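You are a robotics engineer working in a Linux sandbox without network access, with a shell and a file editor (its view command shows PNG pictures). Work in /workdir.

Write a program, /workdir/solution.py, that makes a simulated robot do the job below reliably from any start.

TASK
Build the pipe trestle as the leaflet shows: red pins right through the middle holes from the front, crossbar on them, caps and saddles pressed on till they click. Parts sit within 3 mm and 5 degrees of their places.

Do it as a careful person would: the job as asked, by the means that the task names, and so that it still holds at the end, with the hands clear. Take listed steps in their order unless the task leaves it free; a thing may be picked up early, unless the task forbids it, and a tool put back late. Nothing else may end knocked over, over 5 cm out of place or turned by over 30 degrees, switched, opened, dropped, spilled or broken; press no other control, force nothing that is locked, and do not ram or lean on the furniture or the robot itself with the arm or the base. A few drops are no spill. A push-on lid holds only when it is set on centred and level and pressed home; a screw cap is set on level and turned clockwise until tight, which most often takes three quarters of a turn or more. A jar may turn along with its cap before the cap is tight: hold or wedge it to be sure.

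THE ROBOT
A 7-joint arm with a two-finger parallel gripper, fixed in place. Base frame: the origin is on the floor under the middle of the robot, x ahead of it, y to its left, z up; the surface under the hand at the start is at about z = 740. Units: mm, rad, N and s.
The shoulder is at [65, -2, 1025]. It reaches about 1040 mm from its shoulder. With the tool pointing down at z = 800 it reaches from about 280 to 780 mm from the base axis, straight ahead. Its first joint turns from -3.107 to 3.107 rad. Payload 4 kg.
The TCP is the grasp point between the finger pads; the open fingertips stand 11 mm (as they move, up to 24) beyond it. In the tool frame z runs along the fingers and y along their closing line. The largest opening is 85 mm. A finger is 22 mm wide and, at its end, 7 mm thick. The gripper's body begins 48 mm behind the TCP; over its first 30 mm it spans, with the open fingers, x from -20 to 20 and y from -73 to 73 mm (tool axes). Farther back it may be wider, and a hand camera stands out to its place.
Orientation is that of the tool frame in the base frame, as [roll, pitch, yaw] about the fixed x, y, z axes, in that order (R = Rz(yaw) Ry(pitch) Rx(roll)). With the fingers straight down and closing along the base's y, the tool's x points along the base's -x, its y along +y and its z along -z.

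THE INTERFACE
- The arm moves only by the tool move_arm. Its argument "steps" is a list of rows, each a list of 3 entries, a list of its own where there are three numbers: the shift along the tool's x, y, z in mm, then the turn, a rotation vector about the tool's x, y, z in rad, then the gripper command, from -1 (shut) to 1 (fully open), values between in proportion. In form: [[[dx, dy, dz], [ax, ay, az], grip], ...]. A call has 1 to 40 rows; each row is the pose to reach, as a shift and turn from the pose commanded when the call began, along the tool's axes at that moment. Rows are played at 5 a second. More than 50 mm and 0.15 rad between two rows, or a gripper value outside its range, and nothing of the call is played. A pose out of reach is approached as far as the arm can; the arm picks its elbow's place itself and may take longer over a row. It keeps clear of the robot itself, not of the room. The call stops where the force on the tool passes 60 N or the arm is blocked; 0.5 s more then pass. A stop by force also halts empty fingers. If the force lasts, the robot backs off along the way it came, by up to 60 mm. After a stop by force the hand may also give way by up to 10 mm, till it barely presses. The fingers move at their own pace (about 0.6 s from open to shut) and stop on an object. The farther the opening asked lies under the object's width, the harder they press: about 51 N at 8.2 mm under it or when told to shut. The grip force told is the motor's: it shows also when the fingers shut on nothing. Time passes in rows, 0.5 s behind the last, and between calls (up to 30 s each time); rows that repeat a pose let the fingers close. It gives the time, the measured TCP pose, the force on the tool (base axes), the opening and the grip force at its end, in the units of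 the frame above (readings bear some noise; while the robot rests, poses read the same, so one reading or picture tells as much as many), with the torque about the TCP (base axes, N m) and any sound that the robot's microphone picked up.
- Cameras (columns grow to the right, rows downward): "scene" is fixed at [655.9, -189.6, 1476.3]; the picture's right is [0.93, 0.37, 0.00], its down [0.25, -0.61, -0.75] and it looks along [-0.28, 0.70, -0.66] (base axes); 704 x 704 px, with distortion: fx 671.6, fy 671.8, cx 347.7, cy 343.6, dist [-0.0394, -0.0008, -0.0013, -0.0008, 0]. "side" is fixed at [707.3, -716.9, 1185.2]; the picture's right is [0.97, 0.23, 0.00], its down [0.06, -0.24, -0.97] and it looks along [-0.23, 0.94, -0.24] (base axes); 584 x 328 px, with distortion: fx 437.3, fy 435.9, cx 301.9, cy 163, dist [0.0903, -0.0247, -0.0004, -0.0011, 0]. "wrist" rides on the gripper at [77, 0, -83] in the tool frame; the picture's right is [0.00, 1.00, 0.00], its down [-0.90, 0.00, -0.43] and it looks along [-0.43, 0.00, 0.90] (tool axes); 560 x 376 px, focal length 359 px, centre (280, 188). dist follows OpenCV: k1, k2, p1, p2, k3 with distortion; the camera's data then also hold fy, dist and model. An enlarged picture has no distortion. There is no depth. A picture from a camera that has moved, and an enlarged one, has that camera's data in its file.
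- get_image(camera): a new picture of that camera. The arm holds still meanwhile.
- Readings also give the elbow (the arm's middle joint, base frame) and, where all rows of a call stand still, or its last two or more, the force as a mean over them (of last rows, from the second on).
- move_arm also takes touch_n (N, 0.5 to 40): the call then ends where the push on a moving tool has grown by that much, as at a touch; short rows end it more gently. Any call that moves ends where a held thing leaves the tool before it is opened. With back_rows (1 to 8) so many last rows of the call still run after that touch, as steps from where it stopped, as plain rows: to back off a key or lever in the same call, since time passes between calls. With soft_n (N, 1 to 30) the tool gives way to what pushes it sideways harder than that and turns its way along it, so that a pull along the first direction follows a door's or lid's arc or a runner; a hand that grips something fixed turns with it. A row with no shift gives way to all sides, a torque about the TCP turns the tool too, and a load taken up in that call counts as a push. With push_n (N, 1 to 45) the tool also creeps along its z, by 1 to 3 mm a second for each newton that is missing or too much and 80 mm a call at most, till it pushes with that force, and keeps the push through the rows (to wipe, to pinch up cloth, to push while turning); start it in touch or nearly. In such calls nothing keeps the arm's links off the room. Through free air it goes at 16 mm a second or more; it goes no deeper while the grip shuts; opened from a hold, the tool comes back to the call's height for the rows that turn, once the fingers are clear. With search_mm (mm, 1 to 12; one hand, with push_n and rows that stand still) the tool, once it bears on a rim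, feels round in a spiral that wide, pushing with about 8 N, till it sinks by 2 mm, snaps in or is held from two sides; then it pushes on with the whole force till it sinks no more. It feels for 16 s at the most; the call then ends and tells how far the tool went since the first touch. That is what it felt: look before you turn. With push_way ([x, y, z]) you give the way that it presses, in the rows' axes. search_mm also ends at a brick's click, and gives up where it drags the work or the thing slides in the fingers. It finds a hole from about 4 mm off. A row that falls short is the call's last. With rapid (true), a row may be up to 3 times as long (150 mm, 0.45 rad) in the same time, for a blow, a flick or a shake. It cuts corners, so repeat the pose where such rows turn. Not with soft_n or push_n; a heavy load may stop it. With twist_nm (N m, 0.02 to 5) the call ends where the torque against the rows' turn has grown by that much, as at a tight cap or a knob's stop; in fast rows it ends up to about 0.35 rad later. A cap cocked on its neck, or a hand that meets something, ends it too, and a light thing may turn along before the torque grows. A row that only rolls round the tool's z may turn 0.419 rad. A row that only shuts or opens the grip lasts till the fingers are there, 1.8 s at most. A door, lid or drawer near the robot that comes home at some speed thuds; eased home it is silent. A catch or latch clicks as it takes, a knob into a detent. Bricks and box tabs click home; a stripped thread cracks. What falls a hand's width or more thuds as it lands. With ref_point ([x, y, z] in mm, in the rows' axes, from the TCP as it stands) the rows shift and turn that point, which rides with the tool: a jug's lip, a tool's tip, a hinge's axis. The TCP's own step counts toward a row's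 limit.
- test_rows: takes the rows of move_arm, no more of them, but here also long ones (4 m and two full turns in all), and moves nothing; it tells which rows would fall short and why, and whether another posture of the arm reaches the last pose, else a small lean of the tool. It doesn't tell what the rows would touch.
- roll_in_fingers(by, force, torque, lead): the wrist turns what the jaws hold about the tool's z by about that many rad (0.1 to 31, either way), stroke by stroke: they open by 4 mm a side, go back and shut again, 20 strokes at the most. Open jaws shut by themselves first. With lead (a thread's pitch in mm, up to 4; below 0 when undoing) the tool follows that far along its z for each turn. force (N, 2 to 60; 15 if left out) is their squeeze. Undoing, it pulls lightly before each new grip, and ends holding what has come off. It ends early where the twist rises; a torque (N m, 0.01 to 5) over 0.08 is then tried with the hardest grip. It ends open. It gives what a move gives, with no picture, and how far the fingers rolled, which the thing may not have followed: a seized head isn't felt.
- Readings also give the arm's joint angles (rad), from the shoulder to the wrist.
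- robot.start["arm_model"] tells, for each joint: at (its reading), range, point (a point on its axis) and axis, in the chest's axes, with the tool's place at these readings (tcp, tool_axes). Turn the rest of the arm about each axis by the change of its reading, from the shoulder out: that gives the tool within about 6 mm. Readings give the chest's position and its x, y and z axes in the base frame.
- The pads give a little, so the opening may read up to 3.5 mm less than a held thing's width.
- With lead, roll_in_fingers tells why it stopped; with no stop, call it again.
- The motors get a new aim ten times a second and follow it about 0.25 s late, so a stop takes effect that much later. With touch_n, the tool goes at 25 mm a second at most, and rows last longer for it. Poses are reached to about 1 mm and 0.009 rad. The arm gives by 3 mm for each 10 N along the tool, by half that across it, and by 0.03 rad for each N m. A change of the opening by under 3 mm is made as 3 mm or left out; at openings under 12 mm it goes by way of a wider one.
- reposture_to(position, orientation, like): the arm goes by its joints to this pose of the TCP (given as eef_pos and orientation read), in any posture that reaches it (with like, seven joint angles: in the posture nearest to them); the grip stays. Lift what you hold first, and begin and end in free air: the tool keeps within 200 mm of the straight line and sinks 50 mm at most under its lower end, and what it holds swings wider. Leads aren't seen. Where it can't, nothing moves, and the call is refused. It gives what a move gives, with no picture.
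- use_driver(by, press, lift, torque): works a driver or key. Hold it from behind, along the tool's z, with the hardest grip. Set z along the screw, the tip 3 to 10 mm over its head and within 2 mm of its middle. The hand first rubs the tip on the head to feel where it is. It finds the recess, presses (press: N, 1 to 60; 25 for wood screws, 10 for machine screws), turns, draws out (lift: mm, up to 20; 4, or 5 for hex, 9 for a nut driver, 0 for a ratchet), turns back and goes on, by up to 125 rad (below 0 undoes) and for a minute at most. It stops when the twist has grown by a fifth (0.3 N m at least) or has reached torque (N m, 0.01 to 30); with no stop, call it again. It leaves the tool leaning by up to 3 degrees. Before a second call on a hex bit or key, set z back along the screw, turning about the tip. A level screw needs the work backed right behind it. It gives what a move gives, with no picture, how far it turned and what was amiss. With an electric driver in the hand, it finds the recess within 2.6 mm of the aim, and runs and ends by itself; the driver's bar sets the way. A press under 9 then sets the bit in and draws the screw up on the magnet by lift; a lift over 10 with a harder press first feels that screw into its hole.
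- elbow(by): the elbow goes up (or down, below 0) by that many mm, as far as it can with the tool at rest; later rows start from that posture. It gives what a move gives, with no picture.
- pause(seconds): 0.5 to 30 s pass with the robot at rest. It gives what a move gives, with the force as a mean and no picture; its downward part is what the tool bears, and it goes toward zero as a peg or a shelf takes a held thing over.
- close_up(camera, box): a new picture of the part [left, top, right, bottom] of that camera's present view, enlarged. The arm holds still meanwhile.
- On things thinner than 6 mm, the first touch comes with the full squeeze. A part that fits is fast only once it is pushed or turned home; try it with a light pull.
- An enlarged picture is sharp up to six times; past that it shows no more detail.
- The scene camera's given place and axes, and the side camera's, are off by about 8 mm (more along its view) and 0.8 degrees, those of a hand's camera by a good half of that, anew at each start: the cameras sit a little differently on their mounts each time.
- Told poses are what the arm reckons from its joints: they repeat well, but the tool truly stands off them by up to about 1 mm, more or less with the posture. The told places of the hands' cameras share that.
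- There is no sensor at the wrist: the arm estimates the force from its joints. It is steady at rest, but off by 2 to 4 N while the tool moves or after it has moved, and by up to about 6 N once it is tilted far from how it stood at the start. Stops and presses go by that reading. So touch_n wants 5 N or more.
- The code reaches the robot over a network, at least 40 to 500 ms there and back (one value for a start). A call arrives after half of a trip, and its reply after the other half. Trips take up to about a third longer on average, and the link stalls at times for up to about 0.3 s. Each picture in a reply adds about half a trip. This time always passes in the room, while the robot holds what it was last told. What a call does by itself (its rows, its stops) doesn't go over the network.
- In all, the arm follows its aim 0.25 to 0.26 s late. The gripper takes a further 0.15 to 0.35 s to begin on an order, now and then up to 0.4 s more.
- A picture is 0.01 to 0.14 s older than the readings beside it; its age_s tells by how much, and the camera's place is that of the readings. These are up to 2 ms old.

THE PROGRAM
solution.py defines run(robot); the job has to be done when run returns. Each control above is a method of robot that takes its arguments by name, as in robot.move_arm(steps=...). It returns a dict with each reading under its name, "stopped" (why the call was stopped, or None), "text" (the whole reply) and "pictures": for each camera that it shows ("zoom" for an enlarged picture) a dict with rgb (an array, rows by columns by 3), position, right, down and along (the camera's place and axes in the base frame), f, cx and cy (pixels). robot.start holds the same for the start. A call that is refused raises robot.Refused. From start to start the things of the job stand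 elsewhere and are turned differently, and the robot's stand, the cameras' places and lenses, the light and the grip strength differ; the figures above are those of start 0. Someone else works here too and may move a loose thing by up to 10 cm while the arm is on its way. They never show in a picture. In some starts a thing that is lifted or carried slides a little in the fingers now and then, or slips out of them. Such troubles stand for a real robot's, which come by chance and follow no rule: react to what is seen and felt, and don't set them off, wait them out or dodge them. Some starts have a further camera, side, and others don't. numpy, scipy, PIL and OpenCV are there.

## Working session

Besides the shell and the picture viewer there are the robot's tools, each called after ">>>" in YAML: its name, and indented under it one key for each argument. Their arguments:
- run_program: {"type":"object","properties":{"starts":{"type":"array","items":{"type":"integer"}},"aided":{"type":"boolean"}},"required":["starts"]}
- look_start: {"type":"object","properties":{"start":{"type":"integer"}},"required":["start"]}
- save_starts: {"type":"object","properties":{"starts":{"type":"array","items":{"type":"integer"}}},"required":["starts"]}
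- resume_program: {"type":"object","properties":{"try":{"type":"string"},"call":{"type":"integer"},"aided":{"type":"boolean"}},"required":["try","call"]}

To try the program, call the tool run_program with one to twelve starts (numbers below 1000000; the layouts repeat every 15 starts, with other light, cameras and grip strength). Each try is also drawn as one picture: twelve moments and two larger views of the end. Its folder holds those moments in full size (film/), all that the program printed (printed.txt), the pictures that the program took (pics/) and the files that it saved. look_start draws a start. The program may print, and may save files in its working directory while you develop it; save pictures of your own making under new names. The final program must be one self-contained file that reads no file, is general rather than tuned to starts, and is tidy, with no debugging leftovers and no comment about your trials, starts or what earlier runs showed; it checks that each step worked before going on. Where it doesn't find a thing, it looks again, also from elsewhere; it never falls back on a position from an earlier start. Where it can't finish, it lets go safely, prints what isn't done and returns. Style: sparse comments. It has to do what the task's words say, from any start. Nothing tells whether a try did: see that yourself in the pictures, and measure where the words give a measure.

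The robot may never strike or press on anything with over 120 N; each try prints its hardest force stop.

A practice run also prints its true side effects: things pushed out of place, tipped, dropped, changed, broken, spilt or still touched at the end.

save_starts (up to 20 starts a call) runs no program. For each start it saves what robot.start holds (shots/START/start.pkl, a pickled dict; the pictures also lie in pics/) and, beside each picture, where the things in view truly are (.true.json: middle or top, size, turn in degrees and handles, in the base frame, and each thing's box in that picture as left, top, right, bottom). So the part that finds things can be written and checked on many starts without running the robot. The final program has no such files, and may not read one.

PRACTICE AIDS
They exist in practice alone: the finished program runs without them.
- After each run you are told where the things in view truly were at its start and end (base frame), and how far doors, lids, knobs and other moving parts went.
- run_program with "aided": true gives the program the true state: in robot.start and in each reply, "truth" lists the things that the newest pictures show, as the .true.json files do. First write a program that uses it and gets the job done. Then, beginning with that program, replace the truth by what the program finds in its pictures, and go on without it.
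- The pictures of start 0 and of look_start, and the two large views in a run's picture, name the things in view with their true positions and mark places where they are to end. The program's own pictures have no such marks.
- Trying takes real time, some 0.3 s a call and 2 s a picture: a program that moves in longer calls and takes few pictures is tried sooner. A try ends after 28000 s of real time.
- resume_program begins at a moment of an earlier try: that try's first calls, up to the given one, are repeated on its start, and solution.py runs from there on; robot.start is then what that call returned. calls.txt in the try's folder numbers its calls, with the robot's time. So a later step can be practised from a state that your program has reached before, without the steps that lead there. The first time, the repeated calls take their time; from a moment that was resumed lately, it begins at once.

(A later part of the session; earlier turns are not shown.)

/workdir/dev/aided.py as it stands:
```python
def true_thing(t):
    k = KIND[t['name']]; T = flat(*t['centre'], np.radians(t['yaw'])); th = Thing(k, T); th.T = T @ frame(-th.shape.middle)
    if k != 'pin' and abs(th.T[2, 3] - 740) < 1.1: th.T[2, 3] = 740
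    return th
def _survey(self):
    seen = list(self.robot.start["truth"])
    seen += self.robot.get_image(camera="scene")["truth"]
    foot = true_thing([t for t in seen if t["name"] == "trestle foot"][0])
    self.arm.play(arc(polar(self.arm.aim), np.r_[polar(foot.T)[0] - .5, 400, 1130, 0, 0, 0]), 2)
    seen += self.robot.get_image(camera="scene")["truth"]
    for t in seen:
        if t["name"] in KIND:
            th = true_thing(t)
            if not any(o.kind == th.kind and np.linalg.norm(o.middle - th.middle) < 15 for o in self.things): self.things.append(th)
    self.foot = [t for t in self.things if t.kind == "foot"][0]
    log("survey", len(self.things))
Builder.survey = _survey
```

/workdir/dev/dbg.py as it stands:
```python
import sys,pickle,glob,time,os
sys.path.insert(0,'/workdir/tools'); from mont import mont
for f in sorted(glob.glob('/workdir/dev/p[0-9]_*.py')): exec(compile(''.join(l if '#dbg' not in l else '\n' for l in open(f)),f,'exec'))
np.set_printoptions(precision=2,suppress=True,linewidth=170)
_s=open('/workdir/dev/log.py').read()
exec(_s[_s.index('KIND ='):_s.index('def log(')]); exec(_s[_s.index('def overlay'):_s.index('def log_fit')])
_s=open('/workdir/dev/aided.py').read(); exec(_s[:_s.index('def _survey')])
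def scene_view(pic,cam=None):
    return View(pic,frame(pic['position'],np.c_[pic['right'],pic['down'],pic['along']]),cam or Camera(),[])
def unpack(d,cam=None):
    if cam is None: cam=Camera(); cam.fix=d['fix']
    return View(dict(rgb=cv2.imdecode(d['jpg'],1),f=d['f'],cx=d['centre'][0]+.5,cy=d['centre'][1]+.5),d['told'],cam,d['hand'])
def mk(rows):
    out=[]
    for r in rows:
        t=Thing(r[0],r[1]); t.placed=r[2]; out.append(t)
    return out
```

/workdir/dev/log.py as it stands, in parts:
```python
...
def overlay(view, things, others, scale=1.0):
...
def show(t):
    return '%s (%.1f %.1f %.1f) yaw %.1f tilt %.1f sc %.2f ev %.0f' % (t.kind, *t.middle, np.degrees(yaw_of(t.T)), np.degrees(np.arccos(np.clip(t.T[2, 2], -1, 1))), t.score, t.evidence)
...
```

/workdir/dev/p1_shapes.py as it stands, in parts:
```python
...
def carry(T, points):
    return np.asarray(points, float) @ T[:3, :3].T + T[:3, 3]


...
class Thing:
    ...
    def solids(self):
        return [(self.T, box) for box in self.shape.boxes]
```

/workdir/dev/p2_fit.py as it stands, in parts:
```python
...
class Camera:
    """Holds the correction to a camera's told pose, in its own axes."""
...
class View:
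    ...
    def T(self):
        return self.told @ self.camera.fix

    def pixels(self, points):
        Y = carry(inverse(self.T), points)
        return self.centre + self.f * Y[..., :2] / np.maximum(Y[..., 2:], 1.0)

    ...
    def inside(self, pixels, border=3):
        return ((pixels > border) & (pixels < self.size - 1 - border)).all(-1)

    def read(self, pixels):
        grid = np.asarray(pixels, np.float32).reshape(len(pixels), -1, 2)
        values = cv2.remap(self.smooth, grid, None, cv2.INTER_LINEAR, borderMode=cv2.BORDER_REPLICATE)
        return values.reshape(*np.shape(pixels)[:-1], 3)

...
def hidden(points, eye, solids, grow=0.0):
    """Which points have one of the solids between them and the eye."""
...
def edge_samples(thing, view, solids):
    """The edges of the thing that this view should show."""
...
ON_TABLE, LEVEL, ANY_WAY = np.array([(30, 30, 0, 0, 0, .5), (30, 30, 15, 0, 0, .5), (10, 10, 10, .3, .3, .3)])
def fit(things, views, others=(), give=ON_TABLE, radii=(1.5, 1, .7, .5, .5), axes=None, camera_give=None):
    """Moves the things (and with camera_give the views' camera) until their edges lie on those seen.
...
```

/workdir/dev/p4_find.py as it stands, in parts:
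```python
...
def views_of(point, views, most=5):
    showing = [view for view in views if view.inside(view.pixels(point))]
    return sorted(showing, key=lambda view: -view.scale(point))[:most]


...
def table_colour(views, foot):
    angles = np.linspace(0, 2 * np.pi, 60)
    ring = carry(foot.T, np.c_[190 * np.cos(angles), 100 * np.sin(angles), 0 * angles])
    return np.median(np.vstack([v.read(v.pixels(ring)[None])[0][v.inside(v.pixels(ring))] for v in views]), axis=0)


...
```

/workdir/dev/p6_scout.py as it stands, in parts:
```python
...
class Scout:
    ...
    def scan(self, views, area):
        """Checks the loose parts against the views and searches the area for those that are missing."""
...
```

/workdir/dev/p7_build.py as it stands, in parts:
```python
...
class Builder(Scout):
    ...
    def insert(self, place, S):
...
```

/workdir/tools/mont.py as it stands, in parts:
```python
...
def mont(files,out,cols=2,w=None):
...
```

```bash
cd /workdir && cat tools/mont.py; awk '/^\[(33|34|35|36)[0-9]\]/' runs/015_start14/log.txt | grep -v "thing \(post\|pin\|foot\|leaf\|cross\|cap\)" | cut -c1-200 | grep -v " 1[01][0-9][0-9]\.[0-9]\] err" | grep -E "fit|plan|!!|touch"; python3 - <<'E'
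import sys; sys.path.insert(0,'/workdir/tools')
import cv2,numpy as np
ims=[cv2.resize(cv2.imread('/workdir/runs/015_start14/fit%03d.jpg'%n),(560,376)) for n in (61,62,63,64,66,67)]
cv2.imwrite('/tmp/m.jpg',np.vstack([np.hstack(ims[:3]),np.hstack(ims[3:])]))
E
```

```text
import sys, cv2, numpy as np
def mont(files,out,cols=2,w=None):
    ims=[cv2.imread(f) if isinstance(f,str) else f for f in files]
    if w: ims=[cv2.resize(i,(w,int(i.shape[0]*w/i.shape[1])),interpolation=cv2.INTER_AREA if w<i.shape[1] else cv2.INTER_CUBIC) for i in ims]
    H=max(i.shape[0] for i in ims); W=max(i.shape[1] for i in ims)
    rows=(len(ims)+cols-1)//cols
    M=np.zeros((rows*H,cols*W,3),np.uint8)
    for k,i in enumerate(ims):
        r,c=divmod(k,cols); M[r*H:r*H+i.shape[0],c*W:c*W+i.shape[1]]=i
    cv2.imwrite(out,M)
if __name__=='__main__':
    mont(sys.argv[4:],sys.argv[1],int(sys.argv[2]),int(sys.argv[3]) or None)
[336] plan right saddle cost 253.75 rests 96 direct False w 40 [ 0.  0. 24.] lean 45.00 side -0.71
[341] fit#65 saddle (540.8 -270.4 758.4) yaw -29.6 tilt 90.0 sc 1.00 ev 45 
[343]   mv t=732 4 [ 531.1 -287.4  769.6] err [ 0.1  0.3 -0.2] [-4. -1. -3.] F [ 1. -1.  1.] w 56.00 j3,7 0.26 -0.64 {'touch_n': 10}  
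[345] fit#66 saddle (539.3 -276.9 758.4) yaw -34.0 tilt 90.0 sc 0.72 ev 32 
[347] !! trouble right saddle the saddle could not be gripped
[356] plan right saddle cost 253.75 rests 96 direct False w 40 [ 0.  0. 24.] lean 45.00 side -0.71
[361] fit#67 saddle (540.4 -270.8 758.4) yaw -29.7 tilt 90.0 sc 1.00 ev 45 
[363]   mv t=782 4 [ 531.2 -287.6  769.8] err [0.7 0.5 0. ] [-1. -1. -1.] F [ 2.  0. -0.] w 56.00 j3,7 -0.02 -0.76 {'touch_n': 10}  
[365] fit#68 saddle (539.0 -276.7 758.4) yaw -31.7 tilt 90.0 sc 0.72 ev 32 
[367] !! trouble right saddle the saddle could not be gripped
```

View /tmp/m.jpg

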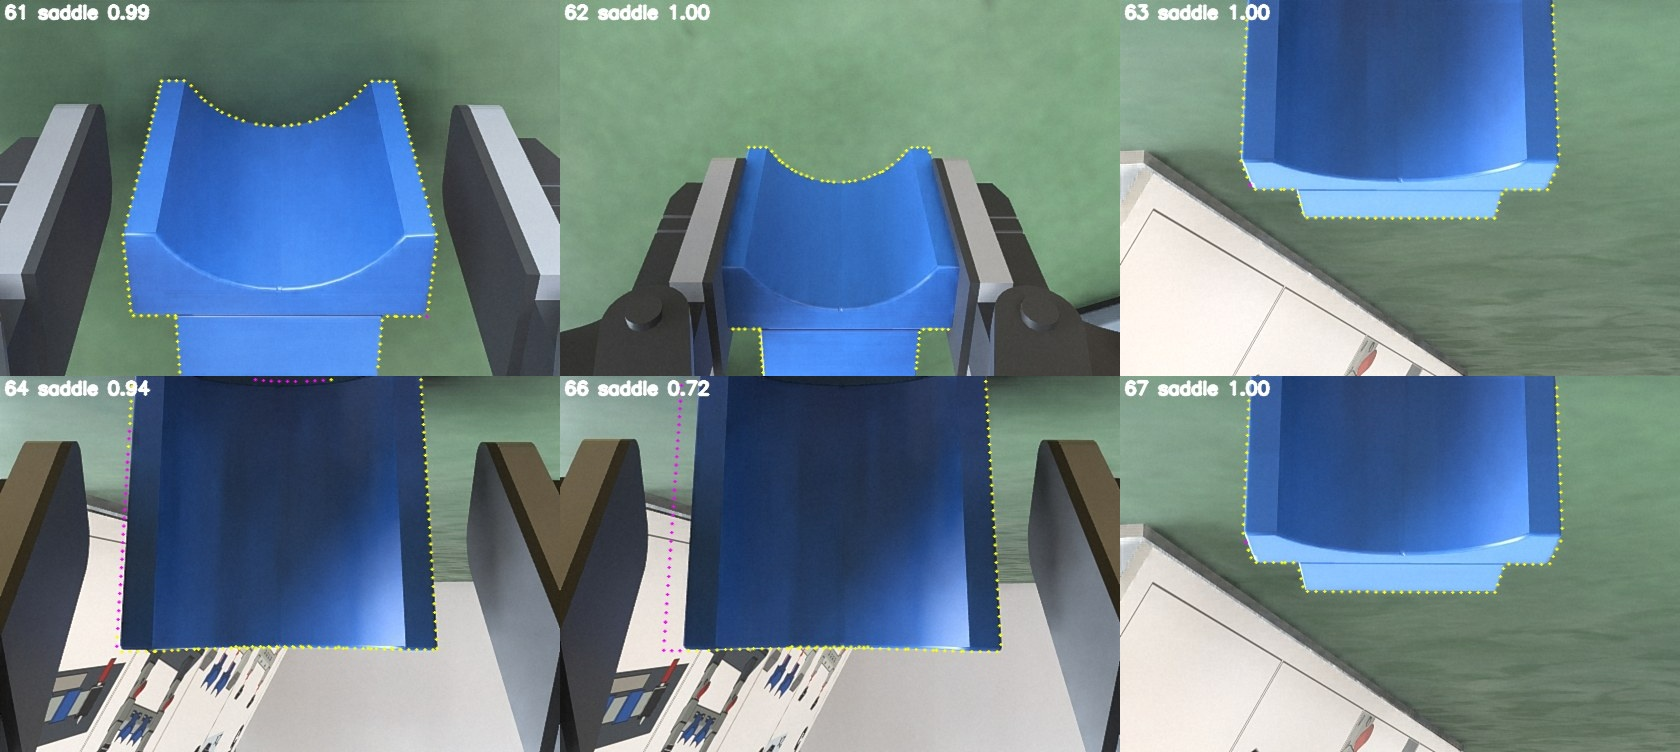

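```bash
cd /workdir && awk -F'[][]' '($2>=165 && $2<=174) || ($2>=212 && $2<=365)' runs/015_start35/log.txt | grep -v "thing \(post\|pin\|foot\|leaf\|cross\|saddle\)" | grep -E "fit|plan|!!|touch|thing|search|left the" | cut -c1-250
```

```text
[167] fit#34 cap (680.0 286.1 750.5) yaw 29.2 tilt 0.0 sc 1.00 ev 63 
[169]   mv t=316 4 [678.7 284.9 769.3] err [ 0.2 -0.3 -0.7] [ 0.  0. -0.] F [-0. -1.  3.] w 50.50 j3,7 0.04 0.12 {'touch_n': 10}  
[171] fit#35 cap (680.0 286.1 750.5) yaw 29.2 tilt 0.0 sc 0.07 ev -52 
[173] !! trouble left cap the cap could not be gripped
[214]   mv t=401 20 [537.4 263.9 977.1] err [61.6 -1.7  0.2] [   0.   -6. -186.] F [ 1. -1.  2.] w 0.00 j3,7 -0.03 0.55  stopped in row 14: the held thing left the tool; the commanded pose is now the measured one heard: thud | stopped in row 14: the 
[214] !! trouble right cap the cap slipped out of the fingers
[224] fit#46 saddle (719.9 345.1 755.5) yaw 143.0 tilt 0.0 sc 0.93 ev 77 
[224] fit#47 saddle (803.4 308.6 755.5) yaw 112.0 tilt 0.0 sc 1.00 ev 39 
[224] search cap 0.24/0.29/-38 0.20/0.24/-29 0.19/0.18/-41 0.19/0.29/-40 0.16/0.14/-65 0.16/0.21/-25 best cap (445.6 266.3 750.5) yaw 71.9 tilt 0.0 sc 0.21 ev -25
[224] search cap 0.27/0.36/-21 0.24/0.21/-47 0.24/0.37/-19 0.24/0.34/-28 0.23/0.16/-60 0.21/0.25/-41 0.21/0.16/-35 0.21/0.28/-41 0.21/0.27/-43 0.20/0.29/-23 0.20/0.29/-21 0.20/0.19/-47 best cap (571.2 163.5 746.0) yaw 46.9 tilt 5.9 sc 0.37 ev -19
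[224] search cap 0.29/0.33/-29 0.28/0.33/-30 0.28/0.30/-37 0.28/0.34/-27 0.27/0.32/-28 0.27/0.31/-34 0.26/0.28/-40 0.26/0.27/-46 0.26/0.30/-37 0.25/0.29/-38 0.24/0.36/-25 0.24/0.32/-33 0.24/0.29/-34 0.24/0.27/-35 0.23/0.36/-23 0.23/0.32/-34 best cap 
[224] thing cap (547.7 479.1 920.5) yaw -108.6 tilt 0.0 sc 0.97 ev 59
[235] fit#48 saddle (719.7 345.0 755.5) yaw 143.4 tilt 0.0 sc 0.91 ev 128 
[235] fit#49 saddle (802.8 308.4 755.5) yaw 112.1 tilt 0.0 sc 0.88 ev 85 
[235] search cap 0.36/0.32/-15 0.36/0.39/-8 0.25/0.24/-18 0.24/0.29/-47 0.23/0.22/-19 0.23/0.17/-42 best cap (788.8 56.2 750.5) yaw 41.6 tilt 0.0 sc 0.39 ev -9
[235] search cap 0.36/0.31/-19 0.36/0.36/-8 0.36/0.40/-7 0.36/0.37/-11 0.34/0.37/-10 0.32/0.33/-11 0.31/0.22/-28 0.30/0.27/-24 0.29/0.24/-30 0.29/0.24/-25 0.28/0.37/-11 0.28/0.28/-22 best cap (788.7 56.6 750.7) yaw 37.6 tilt 5.6 sc 0.40 ev -8
[235] search cap 0.35/0.42/-2 0.35/0.34/-14 0.35/0.51/4 0.34/0.33/-14 0.34/0.48/2 0.34/0.40/-7 0.34/0.33/-14 0.34/0.35/-12 0.34/0.31/-17 0.34/0.40/-3 0.33/0.39/-7 0.33/0.33/-15 0.33/0.35/-7 0.33/0.44/-1 0.33/0.39/-6 0.32/0.31/-18 best cap (803.8 68.4
[235] thing cap (547.7 479.1 920.5) yaw -108.6 tilt 0.0 sc 0.97 ev 59
[235] thing cap (803.8 68.4 760.6) yaw 42.6 tilt 49.3 sc 0.51 ev 5
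[246] fit#50 saddle (719.8 345.0 755.5) yaw 143.8 tilt 0.0 sc 0.67 ev 29 
[246] fit#51 saddle (803.4 307.5 755.5) yaw 111.8 tilt 0.0 sc 0.86 ev 39 
[246] search cap 0.35/0.49/9 0.33/0.30/-37 0.32/0.26/-52 0.30/0.37/-21 0.30/0.36/-23 0.28/0.22/-60 best cap (888.1 118.8 750.5) yaw 42.0 tilt 0.0 sc 0.49 ev 9
[246] search cap 0.35/0.63/32 0.35/0.62/30 0.33/0.34/-27 0.33/0.36/-23 0.33/0.39/-13 0.32/0.34/-24 0.30/0.19/-57 0.30/0.31/-37 0.29/0.28/-37 0.29/0.27/-39 0.29/0.19/-58 0.26/0.26/-54 best cap (888.0 119.5 751.7) yaw 43.3 tilt 7.6 sc 0.63 ev 33
[246] search cap 0.38/0.29/-40 0.37/0.37/-19 0.36/0.36/-23 0.36/0.41/-6 0.35/0.37/-20 0.35/0.29/-36 0.35/0.32/-34 0.35/0.31/-32 0.35/0.40/-12 0.35/0.26/-49 0.34/0.38/-19 0.34/0.27/-47 0.34/0.31/-30 0.34/0.27/-48 0.34/0.36/-20 0.33/0.36/-23 best cap (
[246] thing cap (547.7 479.1 920.5) yaw -108.6 tilt 0.0 sc 0.97 ev 59
[246] thing cap (888.0 119.5 751.7) yaw 43.3 tilt 7.6 sc 0.63 ev 33
[246] plan right cap cost 111.69 rests 0 direct True w 34 [ 0.   0.  16.5] lean 35.02 side 0.00
[250] fit#52 cap (886.3 118.1 751.7) yaw 42.2 tilt 7.6 sc 0.60 ev 17 
[252]   mv t=508 4 [880.3 109.8 770.5] err [-0.   0.1 -1. ] [2. 1. 1.] F [-3. -0.  1.] w 50.50 j3,7 -0.66 0.80 {'touch_n': 10}  
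[254] fit#53 cap (886.3 117.9 751.7) yaw 42.2 tilt 7.6 sc 0.65 ev 24 
[257] !! trouble right cap the cap could not be gripped
[268] fit#54 saddle (719.7 344.7 755.5) yaw 143.8 tilt 0.0 sc 0.91 ev 42 
[268] fit#55 saddle (803.0 307.7 755.5) yaw 111.8 tilt 0.0 sc 0.84 ev 46 
[268] search cap 0.33/0.42/-7 0.32/0.35/-24 0.30/0.35/-19 0.30/0.34/-27 0.29/0.37/-20 0.28/0.38/-17 best cap (886.8 119.2 750.5) yaw 40.9 tilt 0.0 sc 0.42 ev -8
[268] search cap 0.33/0.60/25 0.33/0.57/19 0.32/0.35/-25 0.32/0.34/-27 0.31/0.38/-14 0.31/0.32/-27 0.30/0.27/-35 0.29/0.24/-47 0.29/0.29/-31 0.28/0.25/-39 0.28/0.20/-50 0.26/0.28/-46 best cap (885.2 119.7 753.4) yaw 40.9 tilt 15.3 sc 0.60 ev 26
[268] search cap 0.37/0.32/-29 0.36/0.31/-30 0.34/0.30/-30 0.34/0.33/-23 0.34/0.35/-22 0.33/0.38/-16 0.33/0.30/-32 0.33/0.38/-16 0.33/0.41/-5 0.33/0.42/-5 0.33/0.30/-30 0.33/0.34/-20 0.32/0.29/-36 0.32/0.38/-16 0.32/0.41/-7 0.32/0.33/-22 best cap (78
[268] thing cap (547.7 479.1 920.5) yaw -108.6 tilt 0.0 sc 0.97 ev 59
[268] thing cap (885.2 119.7 753.4) yaw 40.9 tilt 15.3 sc 0.60 ev 26
[278] fit#56 saddle (720.1 344.5 755.5) yaw 143.8 tilt 0.0 sc 0.94 ev 48 
[278] fit#57 saddle (803.4 307.5 755.5) yaw 111.5 tilt 0.0 sc 0.85 ev 48 
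[278] search cap 0.33/0.45/0 0.31/0.39/-16 0.31/0.31/-35 0.30/0.36/-17 0.29/0.32/-33 0.29/0.48/6 best cap (808.6 33.7 750.5) yaw 42.2 tilt 0.0 sc 0.48 ev 7
[278] search cap 0.33/0.59/24 0.33/0.50/8 0.31/0.42/-5 0.31/0.40/-13 0.31/0.41/-7 0.31/0.34/-23 0.30/0.44/-1 0.29/0.22/-48 0.28/0.25/-38 0.28/0.20/-47 0.28/0.28/-30 0.26/0.29/-41 best cap (885.2 119.5 753.6) yaw 40.4 tilt 14.2 sc 0.59 ev 24
[278] search cap 0.35/0.35/-21 0.35/0.31/-30 0.35/0.30/-31 0.34/0.34/-22 0.33/0.32/-27 0.33/0.28/-39 0.32/0.27/-35 0.32/0.36/-17 0.32/0.40/-11 0.32/0.37/-16 0.32/0.37/-19 0.32/0.34/-26 0.32/0.36/-19 0.32/0.31/-32 0.32/0.31/-28 0.32/0.40/-7 best cap (
[278] thing cap (547.7 479.1 920.5) yaw -108.6 tilt 0.0 sc 0.97 ev 59
[278] thing cap (885.2 119.5 753.6) yaw 40.4 tilt 14.2 sc 0.59 ev 24
[278] plan right cap cost 281.99 rests 144 direct False w 34 [ 0.   0.  16.5] lean 45.27 side 0.00
[283] fit#58 cap (887.6 117.2 753.6) yaw 40.7 tilt 14.2 sc 0.27 ev -18 
[283] !! trouble right cap the cap is not where it was
[291] fit#59 saddle (720.3 345.0 755.5) yaw 143.8 tilt 0.0 sc 0.94 ev 46 
[291] fit#60 saddle (803.4 307.7 755.5) yaw 111.5 tilt 0.0 sc 0.85 ev 49 
[291] search cap 0.33/0.47/4 0.32/0.32/-34 0.30/0.35/-25 0.30/0.32/-23 0.29/0.29/-40 0.29/0.41/-10 best cap (887.1 118.9 750.5) yaw 41.4 tilt 0.0 sc 0.47 ev 5
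[291] search cap 0.33/0.59/24 0.33/0.56/18 0.32/0.36/-21 0.32/0.35/-26 0.31/0.32/-28 0.30/0.42/-4 0.30/0.35/-20 0.29/0.28/-34 0.28/0.25/-37 0.28/0.24/-38 0.27/0.24/-38 0.26/0.27/-48 best cap (885.1 119.3 754.5) yaw 40.2 tilt 15.0 sc 0.59 ev 24
[291] search cap 0.35/0.31/-28 0.35/0.35/-21 0.34/0.33/-24 0.33/0.33/-26 0.33/0.31/-28 0.33/0.27/-39 0.32/0.39/-14 0.32/0.37/-20 0.32/0.27/-40 0.32/0.39/-13 0.32/0.38/-13 0.32/0.37/-16 0.31/0.37/-16 0.31/0.32/-31 0.31/0.35/-20 0.31/0.36/-18 best cap 
[291] thing cap (547.7 479.1 920.5) yaw -108.6 tilt 0.0 sc 0.97 ev 59
[291] thing cap (885.1 119.3 754.5) yaw 40.2 tilt 15.0 sc 0.59 ev 24
[302] fit#61 saddle (720.3 344.1 755.5) yaw 143.5 tilt 0.0 sc 0.95 ev 49 
[302] fit#62 saddle (803.0 307.8 755.5) yaw 111.6 tilt 0.0 sc 0.84 ev 45 
[302] search cap 0.33/0.48/6 0.32/0.34/-27 0.31/0.37/-19 0.30/0.29/-39 0.29/0.34/-20 0.28/0.49/9 best cap (808.8 33.8 750.5) yaw 42.2 tilt 0.0 sc 0.49 ev 9
[302] search cap 0.33/0.59/24 0.33/0.63/30 0.32/0.36/-21 0.32/0.36/-23 0.31/0.32/-27 0.31/0.41/-5 0.30/0.20/-49 0.29/0.25/-37 0.29/0.30/-30 0.28/0.30/-27 0.27/0.30/-28 0.26/0.27/-48 best cap (888.1 117.4 764.4) yaw 40.9 tilt 163.6 sc 0.63 ev 31
[302] search cap 0.36/0.34/-21 0.35/0.31/-31 0.35/0.34/-22 0.34/0.31/-30 0.34/0.30/-32 0.33/0.29/-37 0.33/0.31/-28 0.32/0.34/-21 0.32/0.35/-18 0.32/0.39/-14 0.32/0.39/-16 0.32/0.38/-17 0.32/0.36/-17 0.32/0.33/-25 0.32/0.30/-33 0.31/0.30/-33 best cap 
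[302] thing cap (547.7 479.1 920.5) yaw -108.6 tilt 0.0 sc 0.97 ev 59
[302] thing cap (888.1 117.4 764.4) yaw 40.9 tilt 163.6 sc 0.63 ev 31
[302] plan right cap cost 434.87 rests 144 direct False w 25 [0. 0. 6.] lean 43.62 side 0.00
[305] fit#63 cap (888.7 116.9 764.4) yaw 42.8 tilt 163.6 sc 0.45 ev 0 
[307]   mv t=662 4 [879.5  99.1 788.5] err [-0.1 -0.  -1. ] [-1. -2. -2.] F [-0. -1.  2.] w 40.90 j3,7 -0.48 0.94 {'touch_n': 10}  
[309] fit#64 cap (888.6 115.9 764.4) yaw 42.9 tilt 163.6 sc 0.47 ev 3 
[312] !! trouble right cap the cap could not be gripped
[322] fit#65 saddle (720.0 345.1 755.5) yaw 143.6 tilt 0.0 sc 0.94 ev 35 
[322] fit#66 saddle (802.9 307.6 755.5) yaw 111.6 tilt 0.0 sc 0.85 ev 57 
[322] search cap 0.34/0.44/-1 0.31/0.27/-44 0.30/0.33/-23 0.30/0.49/8 0.29/0.38/-16 0.27/0.27/-45 best cap (808.8 33.7 750.5) yaw 42.3 tilt 0.0 sc 0.49 ev 8
[322] search cap 0.34/0.59/24 0.34/0.57/19 0.31/0.36/-18 0.31/0.30/-39 0.31/0.31/-40 0.31/0.33/-27 0.30/0.31/-28 0.29/0.21/-47 0.29/0.32/-26 0.29/0.22/-45 0.28/0.25/-35 0.26/0.29/-43 best cap (885.0 119.5 754.2) yaw 40.2 tilt 16.3 sc 0.59 ev 25
[322] search cap 0.36/0.28/-38 0.35/0.26/-39 0.34/0.36/-20 0.34/0.34/-22 0.34/0.37/-16 0.34/0.28/-37 0.34/0.30/-33 0.33/0.36/-22 0.33/0.36/-20 0.33/0.40/-12 0.33/0.32/-29 0.32/0.29/-30 0.32/0.38/-16 0.32/0.29/-40 0.32/0.39/-13 0.32/0.38/-18 best cap 
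[322] thing cap (547.7 479.1 920.5) yaw -108.6 tilt 0.0 sc 0.97 ev 59
[322] thing cap (885.0 119.5 754.2) yaw 40.2 tilt 16.3 sc 0.59 ev 25
[333] fit#67 saddle (720.1 345.2 755.5) yaw 143.3 tilt 0.0 sc 0.93 ev 38 
[333] fit#68 saddle (803.1 307.3 755.5) yaw 111.3 tilt 0.0 sc 0.84 ev 52 
[333] search cap 0.35/0.43/-3 0.32/0.33/-21 0.31/0.35/-26 0.30/0.36/-23 0.29/0.48/6 0.28/0.36/-21 best cap (808.7 33.7 750.5) yaw 42.1 tilt 0.0 sc 0.48 ev 7
[333] search cap 0.35/0.60/24 0.35/0.54/16 0.32/0.37/-15 0.32/0.34/-20 0.32/0.35/-21 0.31/0.42/-5 0.30/0.33/-23 0.30/0.22/-47 0.30/0.23/-40 0.29/0.27/-34 0.28/0.27/-32 0.26/0.30/-39 best cap (884.9 119.4 754.3) yaw 40.2 tilt 15.9 sc 0.60 ev 25
[333] search cap 0.36/0.32/-27 0.36/0.31/-30 0.36/0.31/-32 0.34/0.32/-25 0.34/0.37/-17 0.34/0.37/-17 0.34/0.38/-13 0.34/0.32/-29 0.34/0.27/-40 0.34/0.37/-17 0.33/0.30/-30 0.33/0.37/-18 0.33/0.34/-22 0.33/0.39/-13 0.33/0.36/-17 0.32/0.37/-18 best cap 
[333] thing cap (547.7 479.1 920.5) yaw -108.6 tilt 0.0 sc 0.97 ev 59
[333] thing cap (884.9 119.4 754.3) yaw 40.2 tilt 15.9 sc 0.60 ev 25
[333] plan right cap cost 279.39 rests 144 direct False w 34 [ 0.   0.  16.5] lean 44.13 side 0.00
[338] fit#69 cap (884.5 119.2 754.3) yaw 41.6 tilt 15.9 sc 0.20 ev -26 
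[338] !! trouble right cap the cap is not where it was
[347] fit#70 saddle (720.2 344.6 755.5) yaw 143.5 tilt 0.0 sc 0.92 ev 46 
[347] fit#71 saddle (803.0 307.7 755.5) yaw 111.7 tilt 0.0 sc 0.85 ev 47 
[347] search cap 0.36/0.43/-3 0.31/0.38/-16 0.31/0.33/-21 0.31/0.32/-33 0.29/0.41/-10 0.27/0.22/-56 best cap (886.7 118.8 750.5) yaw 40.5 tilt 0.0 sc 0.43 ev -4
[347] search cap 0.36/0.58/22 0.36/0.58/22 0.32/0.32/-28 0.31/0.42/-5 0.31/0.37/-21 0.31/0.44/-2 0.29/0.21/-48 0.29/0.26/-37 0.29/0.20/-53 0.29/0.24/-38 0.28/0.25/-34 0.26/0.27/-46 best cap (888.0 117.0 764.2) yaw 41.2 tilt 161.3 sc 0.58 ev 23
[347] search cap 0.36/0.33/-26 0.35/0.37/-16 0.34/0.40/-8 0.34/0.27/-37 0.34/0.34/-20 0.34/0.29/-36 0.33/0.39/-12 0.33/0.26/-40 0.33/0.35/-19 0.33/0.27/-36 0.33/0.32/-24 0.32/0.31/-28 0.32/0.37/-17 0.32/0.38/-15 0.32/0.34/-23 0.32/0.38/-16 best cap (
[347] thing cap (547.7 479.1 920.5) yaw -108.6 tilt 0.0 sc 0.97 ev 59
[347] thing cap (888.0 117.0 764.2) yaw 41.2 tilt 161.3 sc 0.58 ev 23
[358] fit#72 saddle (719.9 344.6 755.5) yaw 143.8 tilt 0.0 sc 0.91 ev 43 
[358] fit#73 saddle (803.5 307.7 755.5) yaw 111.6 tilt 0.0 sc 0.82 ev 46 
[358] search cap 0.35/0.42/-7 0.33/0.34/-27 0.30/0.38/-18 0.29/0.33/-21 0.29/0.40/-12 0.29/0.30/-37 best cap (886.9 119.0 750.5) yaw 41.0 tilt 0.0 sc 0.42 ev -8
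[358] search cap 0.35/0.57/20 0.35/0.54/14 0.33/0.34/-28 0.33/0.35/-27 0.32/0.33/-25 0.31/0.41/-6 0.29/0.24/-41 0.29/0.25/-36 0.29/0.28/-31 0.28/0.24/-48 0.27/0.22/-42 0.26/0.28/-40 best cap (885.1 119.4 754.3) yaw 40.5 tilt 15.1 sc 0.57 ev 21
[358] search cap 0.36/0.30/-32 0.36/0.32/-29 0.34/0.26/-39 0.34/0.34/-22 0.33/0.30/-32 0.33/0.35/-23 0.33/0.25/-45 0.33/0.36/-18 0.32/0.38/-16 0.32/0.30/-29 0.32/0.20/-67 0.31/0.38/-16 0.31/0.28/-33 0.31/0.40/-11 0.31/0.37/-18 0.31/0.36/-17 best cap 
[358] thing cap (547.7 479.1 920.5) yaw -108.6 tilt 0.0 sc 0.97 ev 59
[358] thing cap (885.1 119.4 754.3) yaw 40.5 tilt 15.1 sc 0.57 ev 21
[358] plan right cap cost 279.00 rests 144 direct False w 34 [ 0.   0.  16.5] lean 43.99 side 0.00
[363] fit#74 cap (884.8 119.6 754.3) yaw 41.7 tilt 15.1 sc 0.22 ev -24 
[363] !! trouble right cap the cap is not where it was
```

View /workdir/runs/015_start35/film.png

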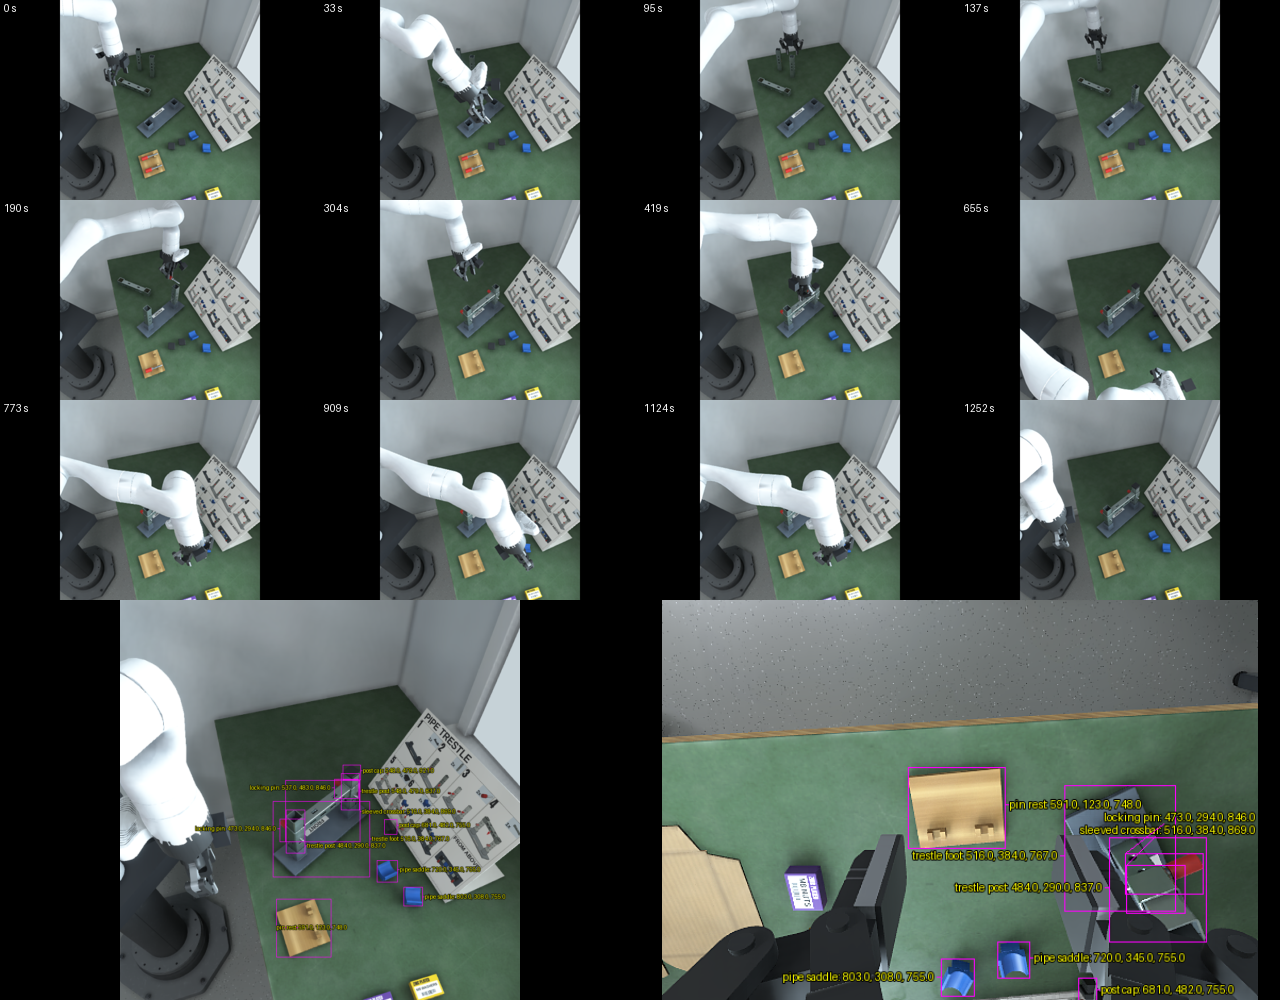

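```bash
cd /workdir && ls runs/015_start35 | grep -E "views|scan"; grep -n "thing cap (8" runs/015_start35/log.txt | head -3; grep "thing leaf" runs/015_start35/log.txt | head -1
```

```text
scan1.pkl
scan10.pkl
scan11.pkl
scan12.pkl
scan13.pkl
scan14.pkl
scan15.pkl
scan16.pkl
scan17.pkl
scan18.pkl
scan19.pkl
scan2.pkl
scan20.pkl
scan21.pkl
scan22.pkl
scan23.pkl
scan24.pkl
scan25.pkl
scan3.pkl
scan4.pkl
scan5.pkl
scan6.pkl
scan7.pkl
scan8.pkl
scan9.pkl
views1.jpg
views10.jpg
views11.jpg
views12.jpg
views13.jpg
views14.jpg
views15.jpg
views16.jpg
views17.jpg
views18.jpg
views19.jpg
views2.jpg
views20.jpg
views21.jpg
views22.jpg
views23.jpg
views24.jpg
views25.jpg
views3.jpg
views4.jpg
views5.jpg
views6.jpg
views7.jpg
views8.jpg
views9.jpg
335:[235] thing cap (803.8 68.4 760.6) yaw 42.6 tilt 49.3 sc 0.51 ev 5
358:[246] thing cap (888.0 119.5 751.7) yaw 43.3 tilt 7.6 sc 0.63 ev 33
392:[268] thing cap (885.2 119.7 753.4) yaw 40.9 tilt 15.3 sc 0.60 ev 26
[43] thing leaflet (779.9 530.8 870.9) yaw -40.1 tilt 60.0 sc 0.52 ev 6
```

View /workdir/runs/015_start35/views4.jpg

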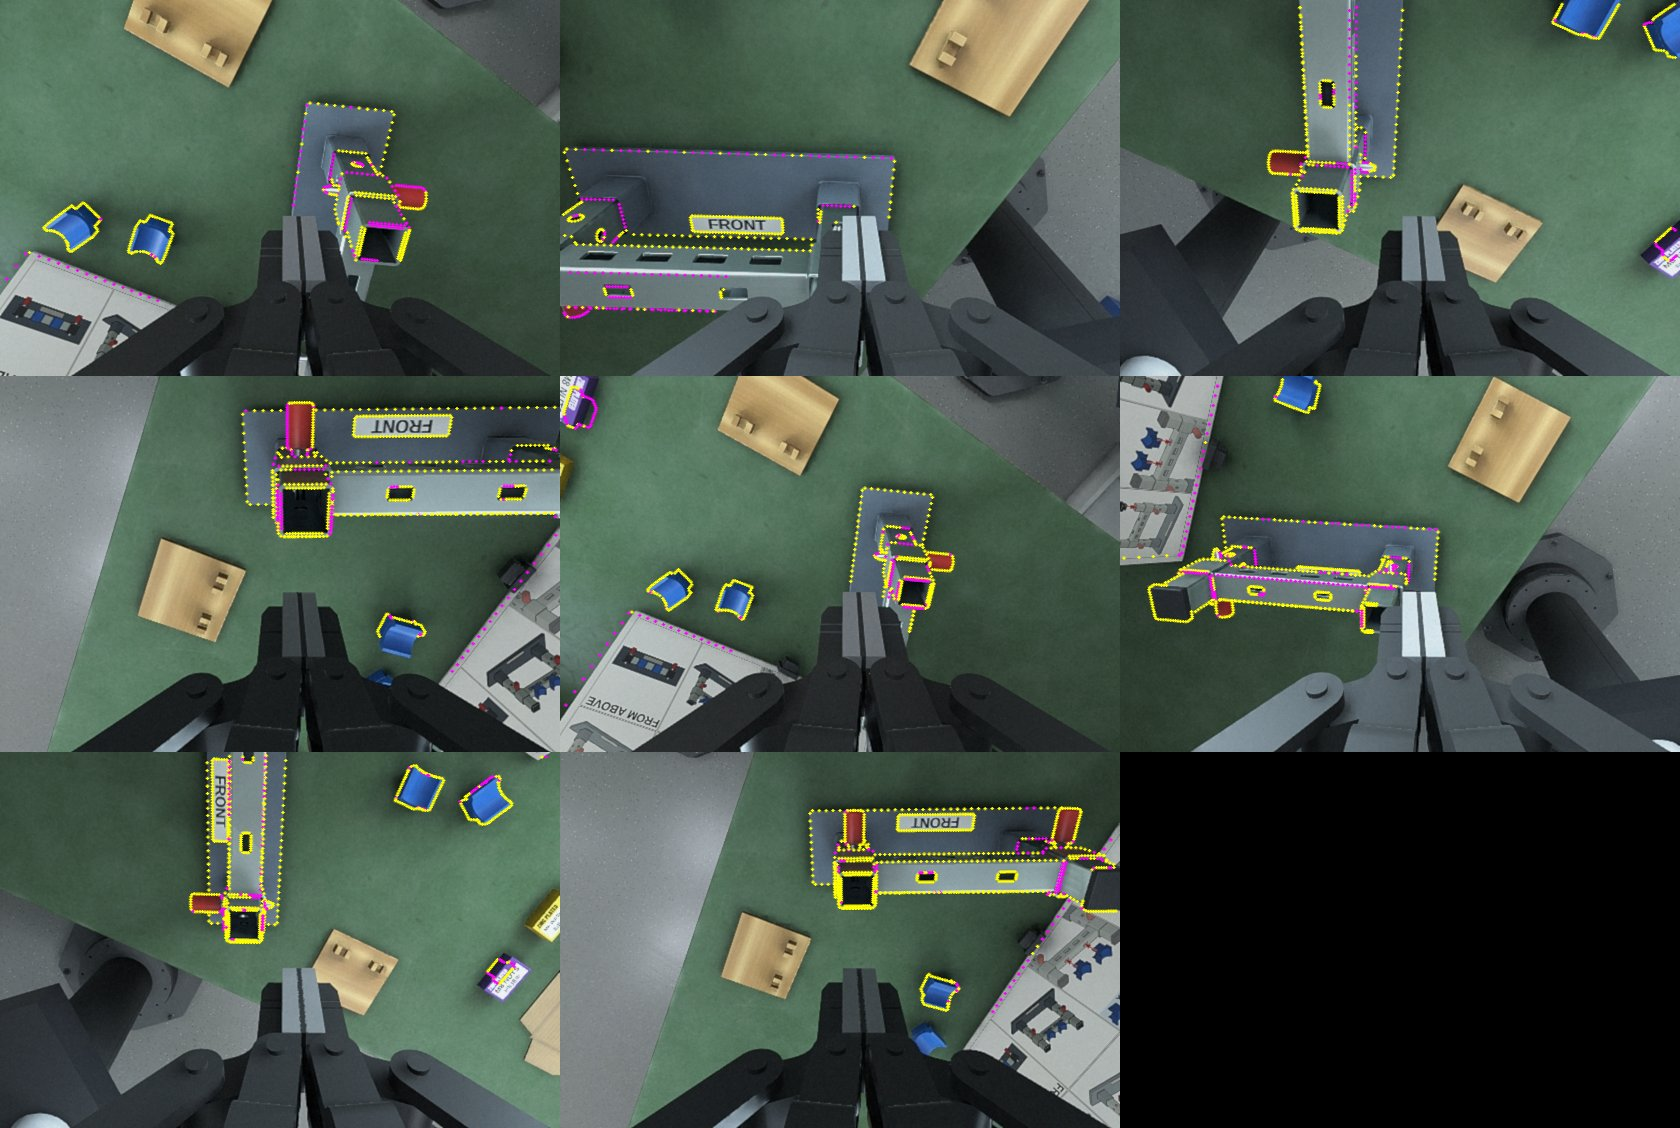

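```bash
cd /workdir && cat > /tmp/c1.py <<'E'
exec(open('/workdir/dev/dbg.py').read())
def inner(thing,view,solids):
    box=thing.shape.boxes[0]; g=np.linspace(.15,.85,4)
    X=carry(thing.T,box[0]+np.array(list(itertools.product(g,g,g)))*(box[1]-box[0]))
    X=X[view.inside(view.pixels(X))]
    X=X[~hidden(X,view.T[:3,3],solids+view.hand,.5)]
    return view.read(view.pixels(X)[None])[0] if len(X) else np.zeros((0,3))
rows={}
for f in sorted(glob.glob('/workdir/runs/01[2-5]*/scan1.pkl'))+glob.glob('/workdir/runs/015_start35/scan[4-6].pkl')+glob.glob('/workdir/runs/015_start14/scan[3-4].pkl'):
    d=pickle.load(open(f,'rb')); cam=Camera(); cam.fix=d['fix']; views=[unpack(v,cam) for v in d['views']]; th=mk(d['things'])
    tc=table_colour(views,th[0]); out=[]
    for t in th:
        if t.kind in('cap','saddle','pin') and not t.placed:
            c=np.vstack([inner(t,v,[s for o in th if o is not t for s in o.solids()]) for v in views_of(t.middle,views)])
            if len(c)==0: continue
            if t.kind=='cap': out.append('cap %s b%.2f/%.2f s%.2f'%(np.median(c,0).round().astype(int),np.median(c[:,1])/tc[1],np.percentile(c[:,1],80)/tc[1],np.percentile(np.ptp(c,axis=1)/(c.max(1)+20),80)))
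            elif t.kind=='saddle': out.append('sad %.2f'%np.percentile((c[:,2]-c[:,0])/(c.max(1)+20),20))
            else: out.append('pin %.2f'%np.percentile((c[:,0]-c[:,1])/(c.max(1)+20),20))
    lf=[t for t in th if t.kind=='leaflet']
    print(f[14:29],tc.astype(int),*sorted(out))
E
python3 /tmp/c1.py; grep -h "thing leaflet" runs/01[2-5]*/log.txt | sort -u | cut -c1-90 | awk '!s[$4$5]++'
```

```text
012_start14/sca [110 138 109] cap [117 123 133] b0.89/0.98 s0.10 cap [117 124 133] b0.89/0.99 s0.11 pin 0.25 pin 0.26 sad 0.40 sad 0.49
012_start2/scan [71 92 76] cap [ 87  94 105] b1.01/1.09 s0.17 cap [ 89  96 106] b1.04/1.07 s0.16 pin 0.48 pin 0.55 sad 0.58 sad 0.62
012_start4/scan [80 98 72] cap [77 79 78] b0.80/0.86 s0.02 cap [87 88 86] b0.90/0.95 s0.03 pin 0.50 pin 0.50 sad 0.45 sad 0.57
013_start20/sca [90 96 67] cap [81 71 66] b0.74/0.93 s0.17 cap [83 73 68] b0.76/0.85 s0.16 pin 0.49 pin 0.55 sad 0.47 sad 0.49
013_start26/sca [114 147 119] cap [109 116 121] b0.78/0.86 s0.12 cap [118 125 132] b0.84/0.91 s0.11 pin 0.36 pin 0.36 sad 0.36 sad 0.40
014_start14/sca [109 137 109] cap [119 125 135] b0.91/0.97 s0.11 cap [122 124 132] b0.90/1.00 s0.10 pin 0.26 pin 0.27 sad 0.40 sad 0.46
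014_start15/sca [72 90 68] cap [63 64 64] b0.71/0.87 s0.03 cap [72 73 73] b0.81/0.89 s0.03 pin 0.47 pin 0.48 sad 0.49 sad 0.59
014_start16/sca [ 93 112  82] cap [96 94 92] b0.84/0.87 s0.04 cap [98 96 94] b0.86/0.88 s0.04 pin 0.54 pin 0.56 sad 0.38 sad 0.45
014_start17/sca [ 87 108  83] cap [87 88 91] b0.81/0.86 s0.05 cap [96 97 99] b0.90/1.20 s0.04 pin 0.52 pin 0.55 sad 0.57 sad 0.58
014_start19/sca [77 96 74] cap [78 80 83] b0.83/0.86 s0.07 cap [83 85 89] b0.89/0.93 s0.07 pin 0.49 pin 0.51 sad 0.49 sad 0.61
014_start29/sca [108 132  99] cap [115 115 117] b0.87/1.04 s0.03 cap [117 117 117] b0.88/1.08 s0.03 pin 0.26 pin 0.29 sad 0.39 sad 0.40
015_start14/sca [110 139 109] cap [116 122 132] b0.88/1.00 s0.11 cap [119 126 135] b0.90/0.97 s0.11 pin 0.24 pin 0.24 sad 0.41 sad 0.50
015_start32/sca [ 99 122  93] cap [112 115 116] b0.94/1.02 s0.03 cap [114 114 115] b0.94/1.02 s0.03 pin 0.41 pin 0.47 sad 0.47 sad 0.49
015_start35/sca [63 86 68] cap [60 66 71] b0.77/0.82 s0.13 cap [63 72 77] b0.83/0.95 s0.14 pin 0.44 pin 0.46 sad 0.62 sad 0.63
015_start38/sca [ 85 108  83] cap [83 88 92] b0.81/0.93 s0.10 cap [87 93 97] b0.85/1.10 s0.09 pin 0.45 pin 0.46 sad 0.48 sad 0.59
015_start39/sca [ 90 112  86] cap [85 88 91] b0.78/0.84 s0.06 cap [89 91 93] b0.80/0.83 s0.06 pin 0.46 pin 0.46 sad 0.60 sad 0.60
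015_start41/sca [117 157 133] cap [113 126 139] b0.80/0.87 s0.19 cap [120 133 146] b0.85/0.90 s0.18 pin 0.32 pin 0.35 sad 0.33 sad 0.40
015_start42/sca [ 96 120  88] cap [100 104 104] b0.86/1.04 s0.04 cap [93 95 93] b0.79/0.89 s0.03 pin 0.43 pin 0.45 sad 0.52 sad 0.53
015_start35/sca [-9223372036854775808 -9223372036854775808 -9223372036854775808] cap [217 221 217] bnan/nan s0.34 sad 0.55 sad 0.66
015_start35/sca [68 90 73] cap [176 173 211] b1.91/2.27 s0.44 sad 0.61 sad 0.62
015_start35/sca [-9223372036854775808 -9223372036854775808 -9223372036854775808] cap [221 226 226] bnan/nan s0.35 sad 0.13 sad 0.65
015_start14/sca [109 133 110] sad 0.47
015_start14/sca [123 155 127] sad 0.31
[116] thing leaflet (774.2 -22.9 870.9) yaw -105.5 tilt 60.0 sc 0.46 ev 3
[128] thing leaflet (764.6 525.0 870.9) yaw -37.5 tilt 60.0 sc 0.48 ev 2
[128] thing leaflet (767.1 537.1 870.9) yaw -37.0 tilt 60.0 sc 0.60 ev 12
[134] thing leaflet (770.8 532.9 870.9) yaw -37.0 tilt 60.0 sc 0.54 ev 7
[136] thing leaflet (774.2 -23.1 870.9) yaw -105.4 tilt 60.0 sc 0.46 ev 2
[151] thing leaflet (537.8 598.5 870.9) yaw -42.9 tilt 60.0 sc 0.57 ev 23
[154] thing leaflet (614.6 717.7 870.9) yaw -49.2 tilt 60.0 sc 0.74 ev 28
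[180] thing leaflet (606.2 505.7 870.9) yaw -46.9 tilt 60.0 sc 0.56 ev 26
[182] thing leaflet (779.9 530.8 870.9) yaw -40.1 tilt 60.0 sc 0.52 ev 6
[249] thing leaflet (638.0 497.0 870.9) yaw -45.4 tilt 60.0 sc 0.68 ev 46
[288] thing leaflet (775.2 -21.6 870.9) yaw -105.5 tilt 60.0 sc 0.55 ev 25
[40] thing leaflet (531.0 725.1 870.9) yaw -28.8 tilt 60.0 sc 0.68 ev 22
[42] thing leaflet (633.7 551.4 870.9) yaw -58.4 tilt 60.0 sc 0.51 ev 13
[42] thing leaflet (642.1 495.0 870.9) yaw -44.7 tilt 60.0 sc 0.49 ev 7
[42] thing leaflet (771.7 533.4 870.9) yaw -40.9 tilt 60.0 sc 0.89 ev 39
[43] thing leaflet (614.2 504.1 870.9) yaw -47.2 tilt 60.0 sc 0.64 ev 38
[43] thing leaflet (656.8 584.7 870.9) yaw -48.6 tilt 60.0 sc 0.48 ev 5
numpy/_core/fromnumeric.py:3860: RuntimeWarning: Mean of empty slice.
  return _methods._mean(a, axis=axis, dtype=dtype,
numpy/_core/_methods.py:136: RuntimeWarning: invalid value encountered in divide
  ret = um.true_divide(
/tmp/c1.py:20: RuntimeWarning: invalid value encountered in cast
  print(f[14:29],tc.astype(int),*sorted(out))
```

```bash
cd /workdir && cat > /tmp/c2.py <<'E'
exec(open('/workdir/dev/dbg.py').read())
ims=[]
for f in sorted(glob.glob('/workdir/runs/01[45]*/scan1.pkl')):
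    d=pickle.load(open(f,'rb')); cam=Camera(); cam.fix=d['fix']; views=[unpack(v,cam) for v in d['views']]; th=mk(d['things'])
    lf=[t for t in th if t.kind=='leaflet']
    if not lf: print(f[14:29],'none'); continue
    t=lf[0]; s0=show(t); oth=[o for o in th if o is not t]
    fit([t],views,oth,ON_TABLE,(14,10,6,4,2.5,1.5,1,1)); s1=show(t)
    T=t.T; fit([t],views,oth,np.array([10,10,10,.1,.1,.1]),(6,4,2.5,1.5,1,1))
    print(f[14:29],s0[8:36],'|',s1[8:],'|',show(t)[8:])
    if '35' in f:
        t.T=T
        best=sorted(views,key=lambda v:-len(edge_samples(t,v,[])[0]))[:4]; ims=[overlay(v,[t],th) for v in best]
mont(ims,'/tmp/m.jpg',2,760)
E
python3 /tmp/c2.py
```

```text
014_start14/sca (774.2 -23.1 870.9) yaw -105 | (774.5 -22.7 870.9) yaw -106.6 tilt 60.0 sc 0.68 ev 91 | (773.4 -21.9 874.1) yaw -106.5 tilt 60.1 sc 0.93 ev 183
014_start15/sca (614.6 717.7 870.9) yaw -49. | (618.0 710.2 870.9) yaw -49.9 tilt 60.0 sc 0.90 ev 107 | (616.4 709.3 873.2) yaw -49.7 tilt 60.4 sc 0.95 ev 115
014_start16/sca (531.0 725.1 870.9) yaw -28. | (533.3 721.2 870.9) yaw -29.5 tilt 60.0 sc 0.91 ev 106 | (531.6 718.7 874.4) yaw -29.6 tilt 60.7 sc 0.99 ev 122
014_start17/sca (770.8 532.9 870.9) yaw -37. | (764.9 530.1 870.9) yaw -39.1 tilt 60.0 sc 0.84 ev 122 | (764.0 527.4 874.4) yaw -39.1 tilt 60.6 sc 0.98 ev 165
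014_start19/sca (606.2 505.7 870.9) yaw -46. | (608.7 508.1 870.9) yaw -47.0 tilt 60.0 sc 0.86 ev 178 | (607.4 507.0 873.5) yaw -47.1 tilt 60.3 sc 0.94 ev 209
014_start29/sca none
015_start14/sca (775.2 -21.6 870.9) yaw -105 | (774.3 -23.1 870.9) yaw -106.7 tilt 60.0 sc 0.71 ev 102 | (773.3 -22.2 874.1) yaw -106.5 tilt 60.1 sc 0.94 ev 189
015_start32/sca (767.1 537.1 870.9) yaw -37. | (764.1 530.0 870.9) yaw -38.9 tilt 60.0 sc 0.87 ev 139 | (763.6 527.8 873.6) yaw -39.0 tilt 60.6 sc 0.99 ev 180
015_start35/sca (779.9 530.8 870.9) yaw -40. | (772.8 530.9 870.9) yaw -40.6 tilt 60.0 sc 0.91 ev 102 | (769.5 528.5 874.1) yaw -40.6 tilt 61.5 sc 0.99 ev 120
015_start38/sca (633.7 551.4 870.9) yaw -58. | (632.8 548.0 870.9) yaw -59.0 tilt 60.0 sc 0.81 ev 107 | (630.9 548.1 874.3) yaw -59.1 tilt 60.2 sc 0.99 ev 162
015_start39/sca (537.8 598.5 870.9) yaw -42. | (542.4 599.8 870.9) yaw -43.1 tilt 60.0 sc 0.78 ev 90 | (540.5 597.4 875.2) yaw -43.2 tilt 60.9 sc 0.92 ev 124
015_start41/sca (638.0 497.0 870.9) yaw -45. | (637.0 493.8 870.9) yaw -45.3 tilt 60.0 sc 0.80 ev 145 | (634.4 493.2 874.7) yaw -45.2 tilt 60.5 sc 0.97 ev 215
015_start42/sca (656.8 584.7 870.9) yaw -48. | (656.2 581.0 870.9) yaw -50.4 tilt 60.0 sc 0.78 ev 85 | (654.9 579.7 874.1) yaw -50.4 tilt 60.2 sc 0.97 ev 131
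```

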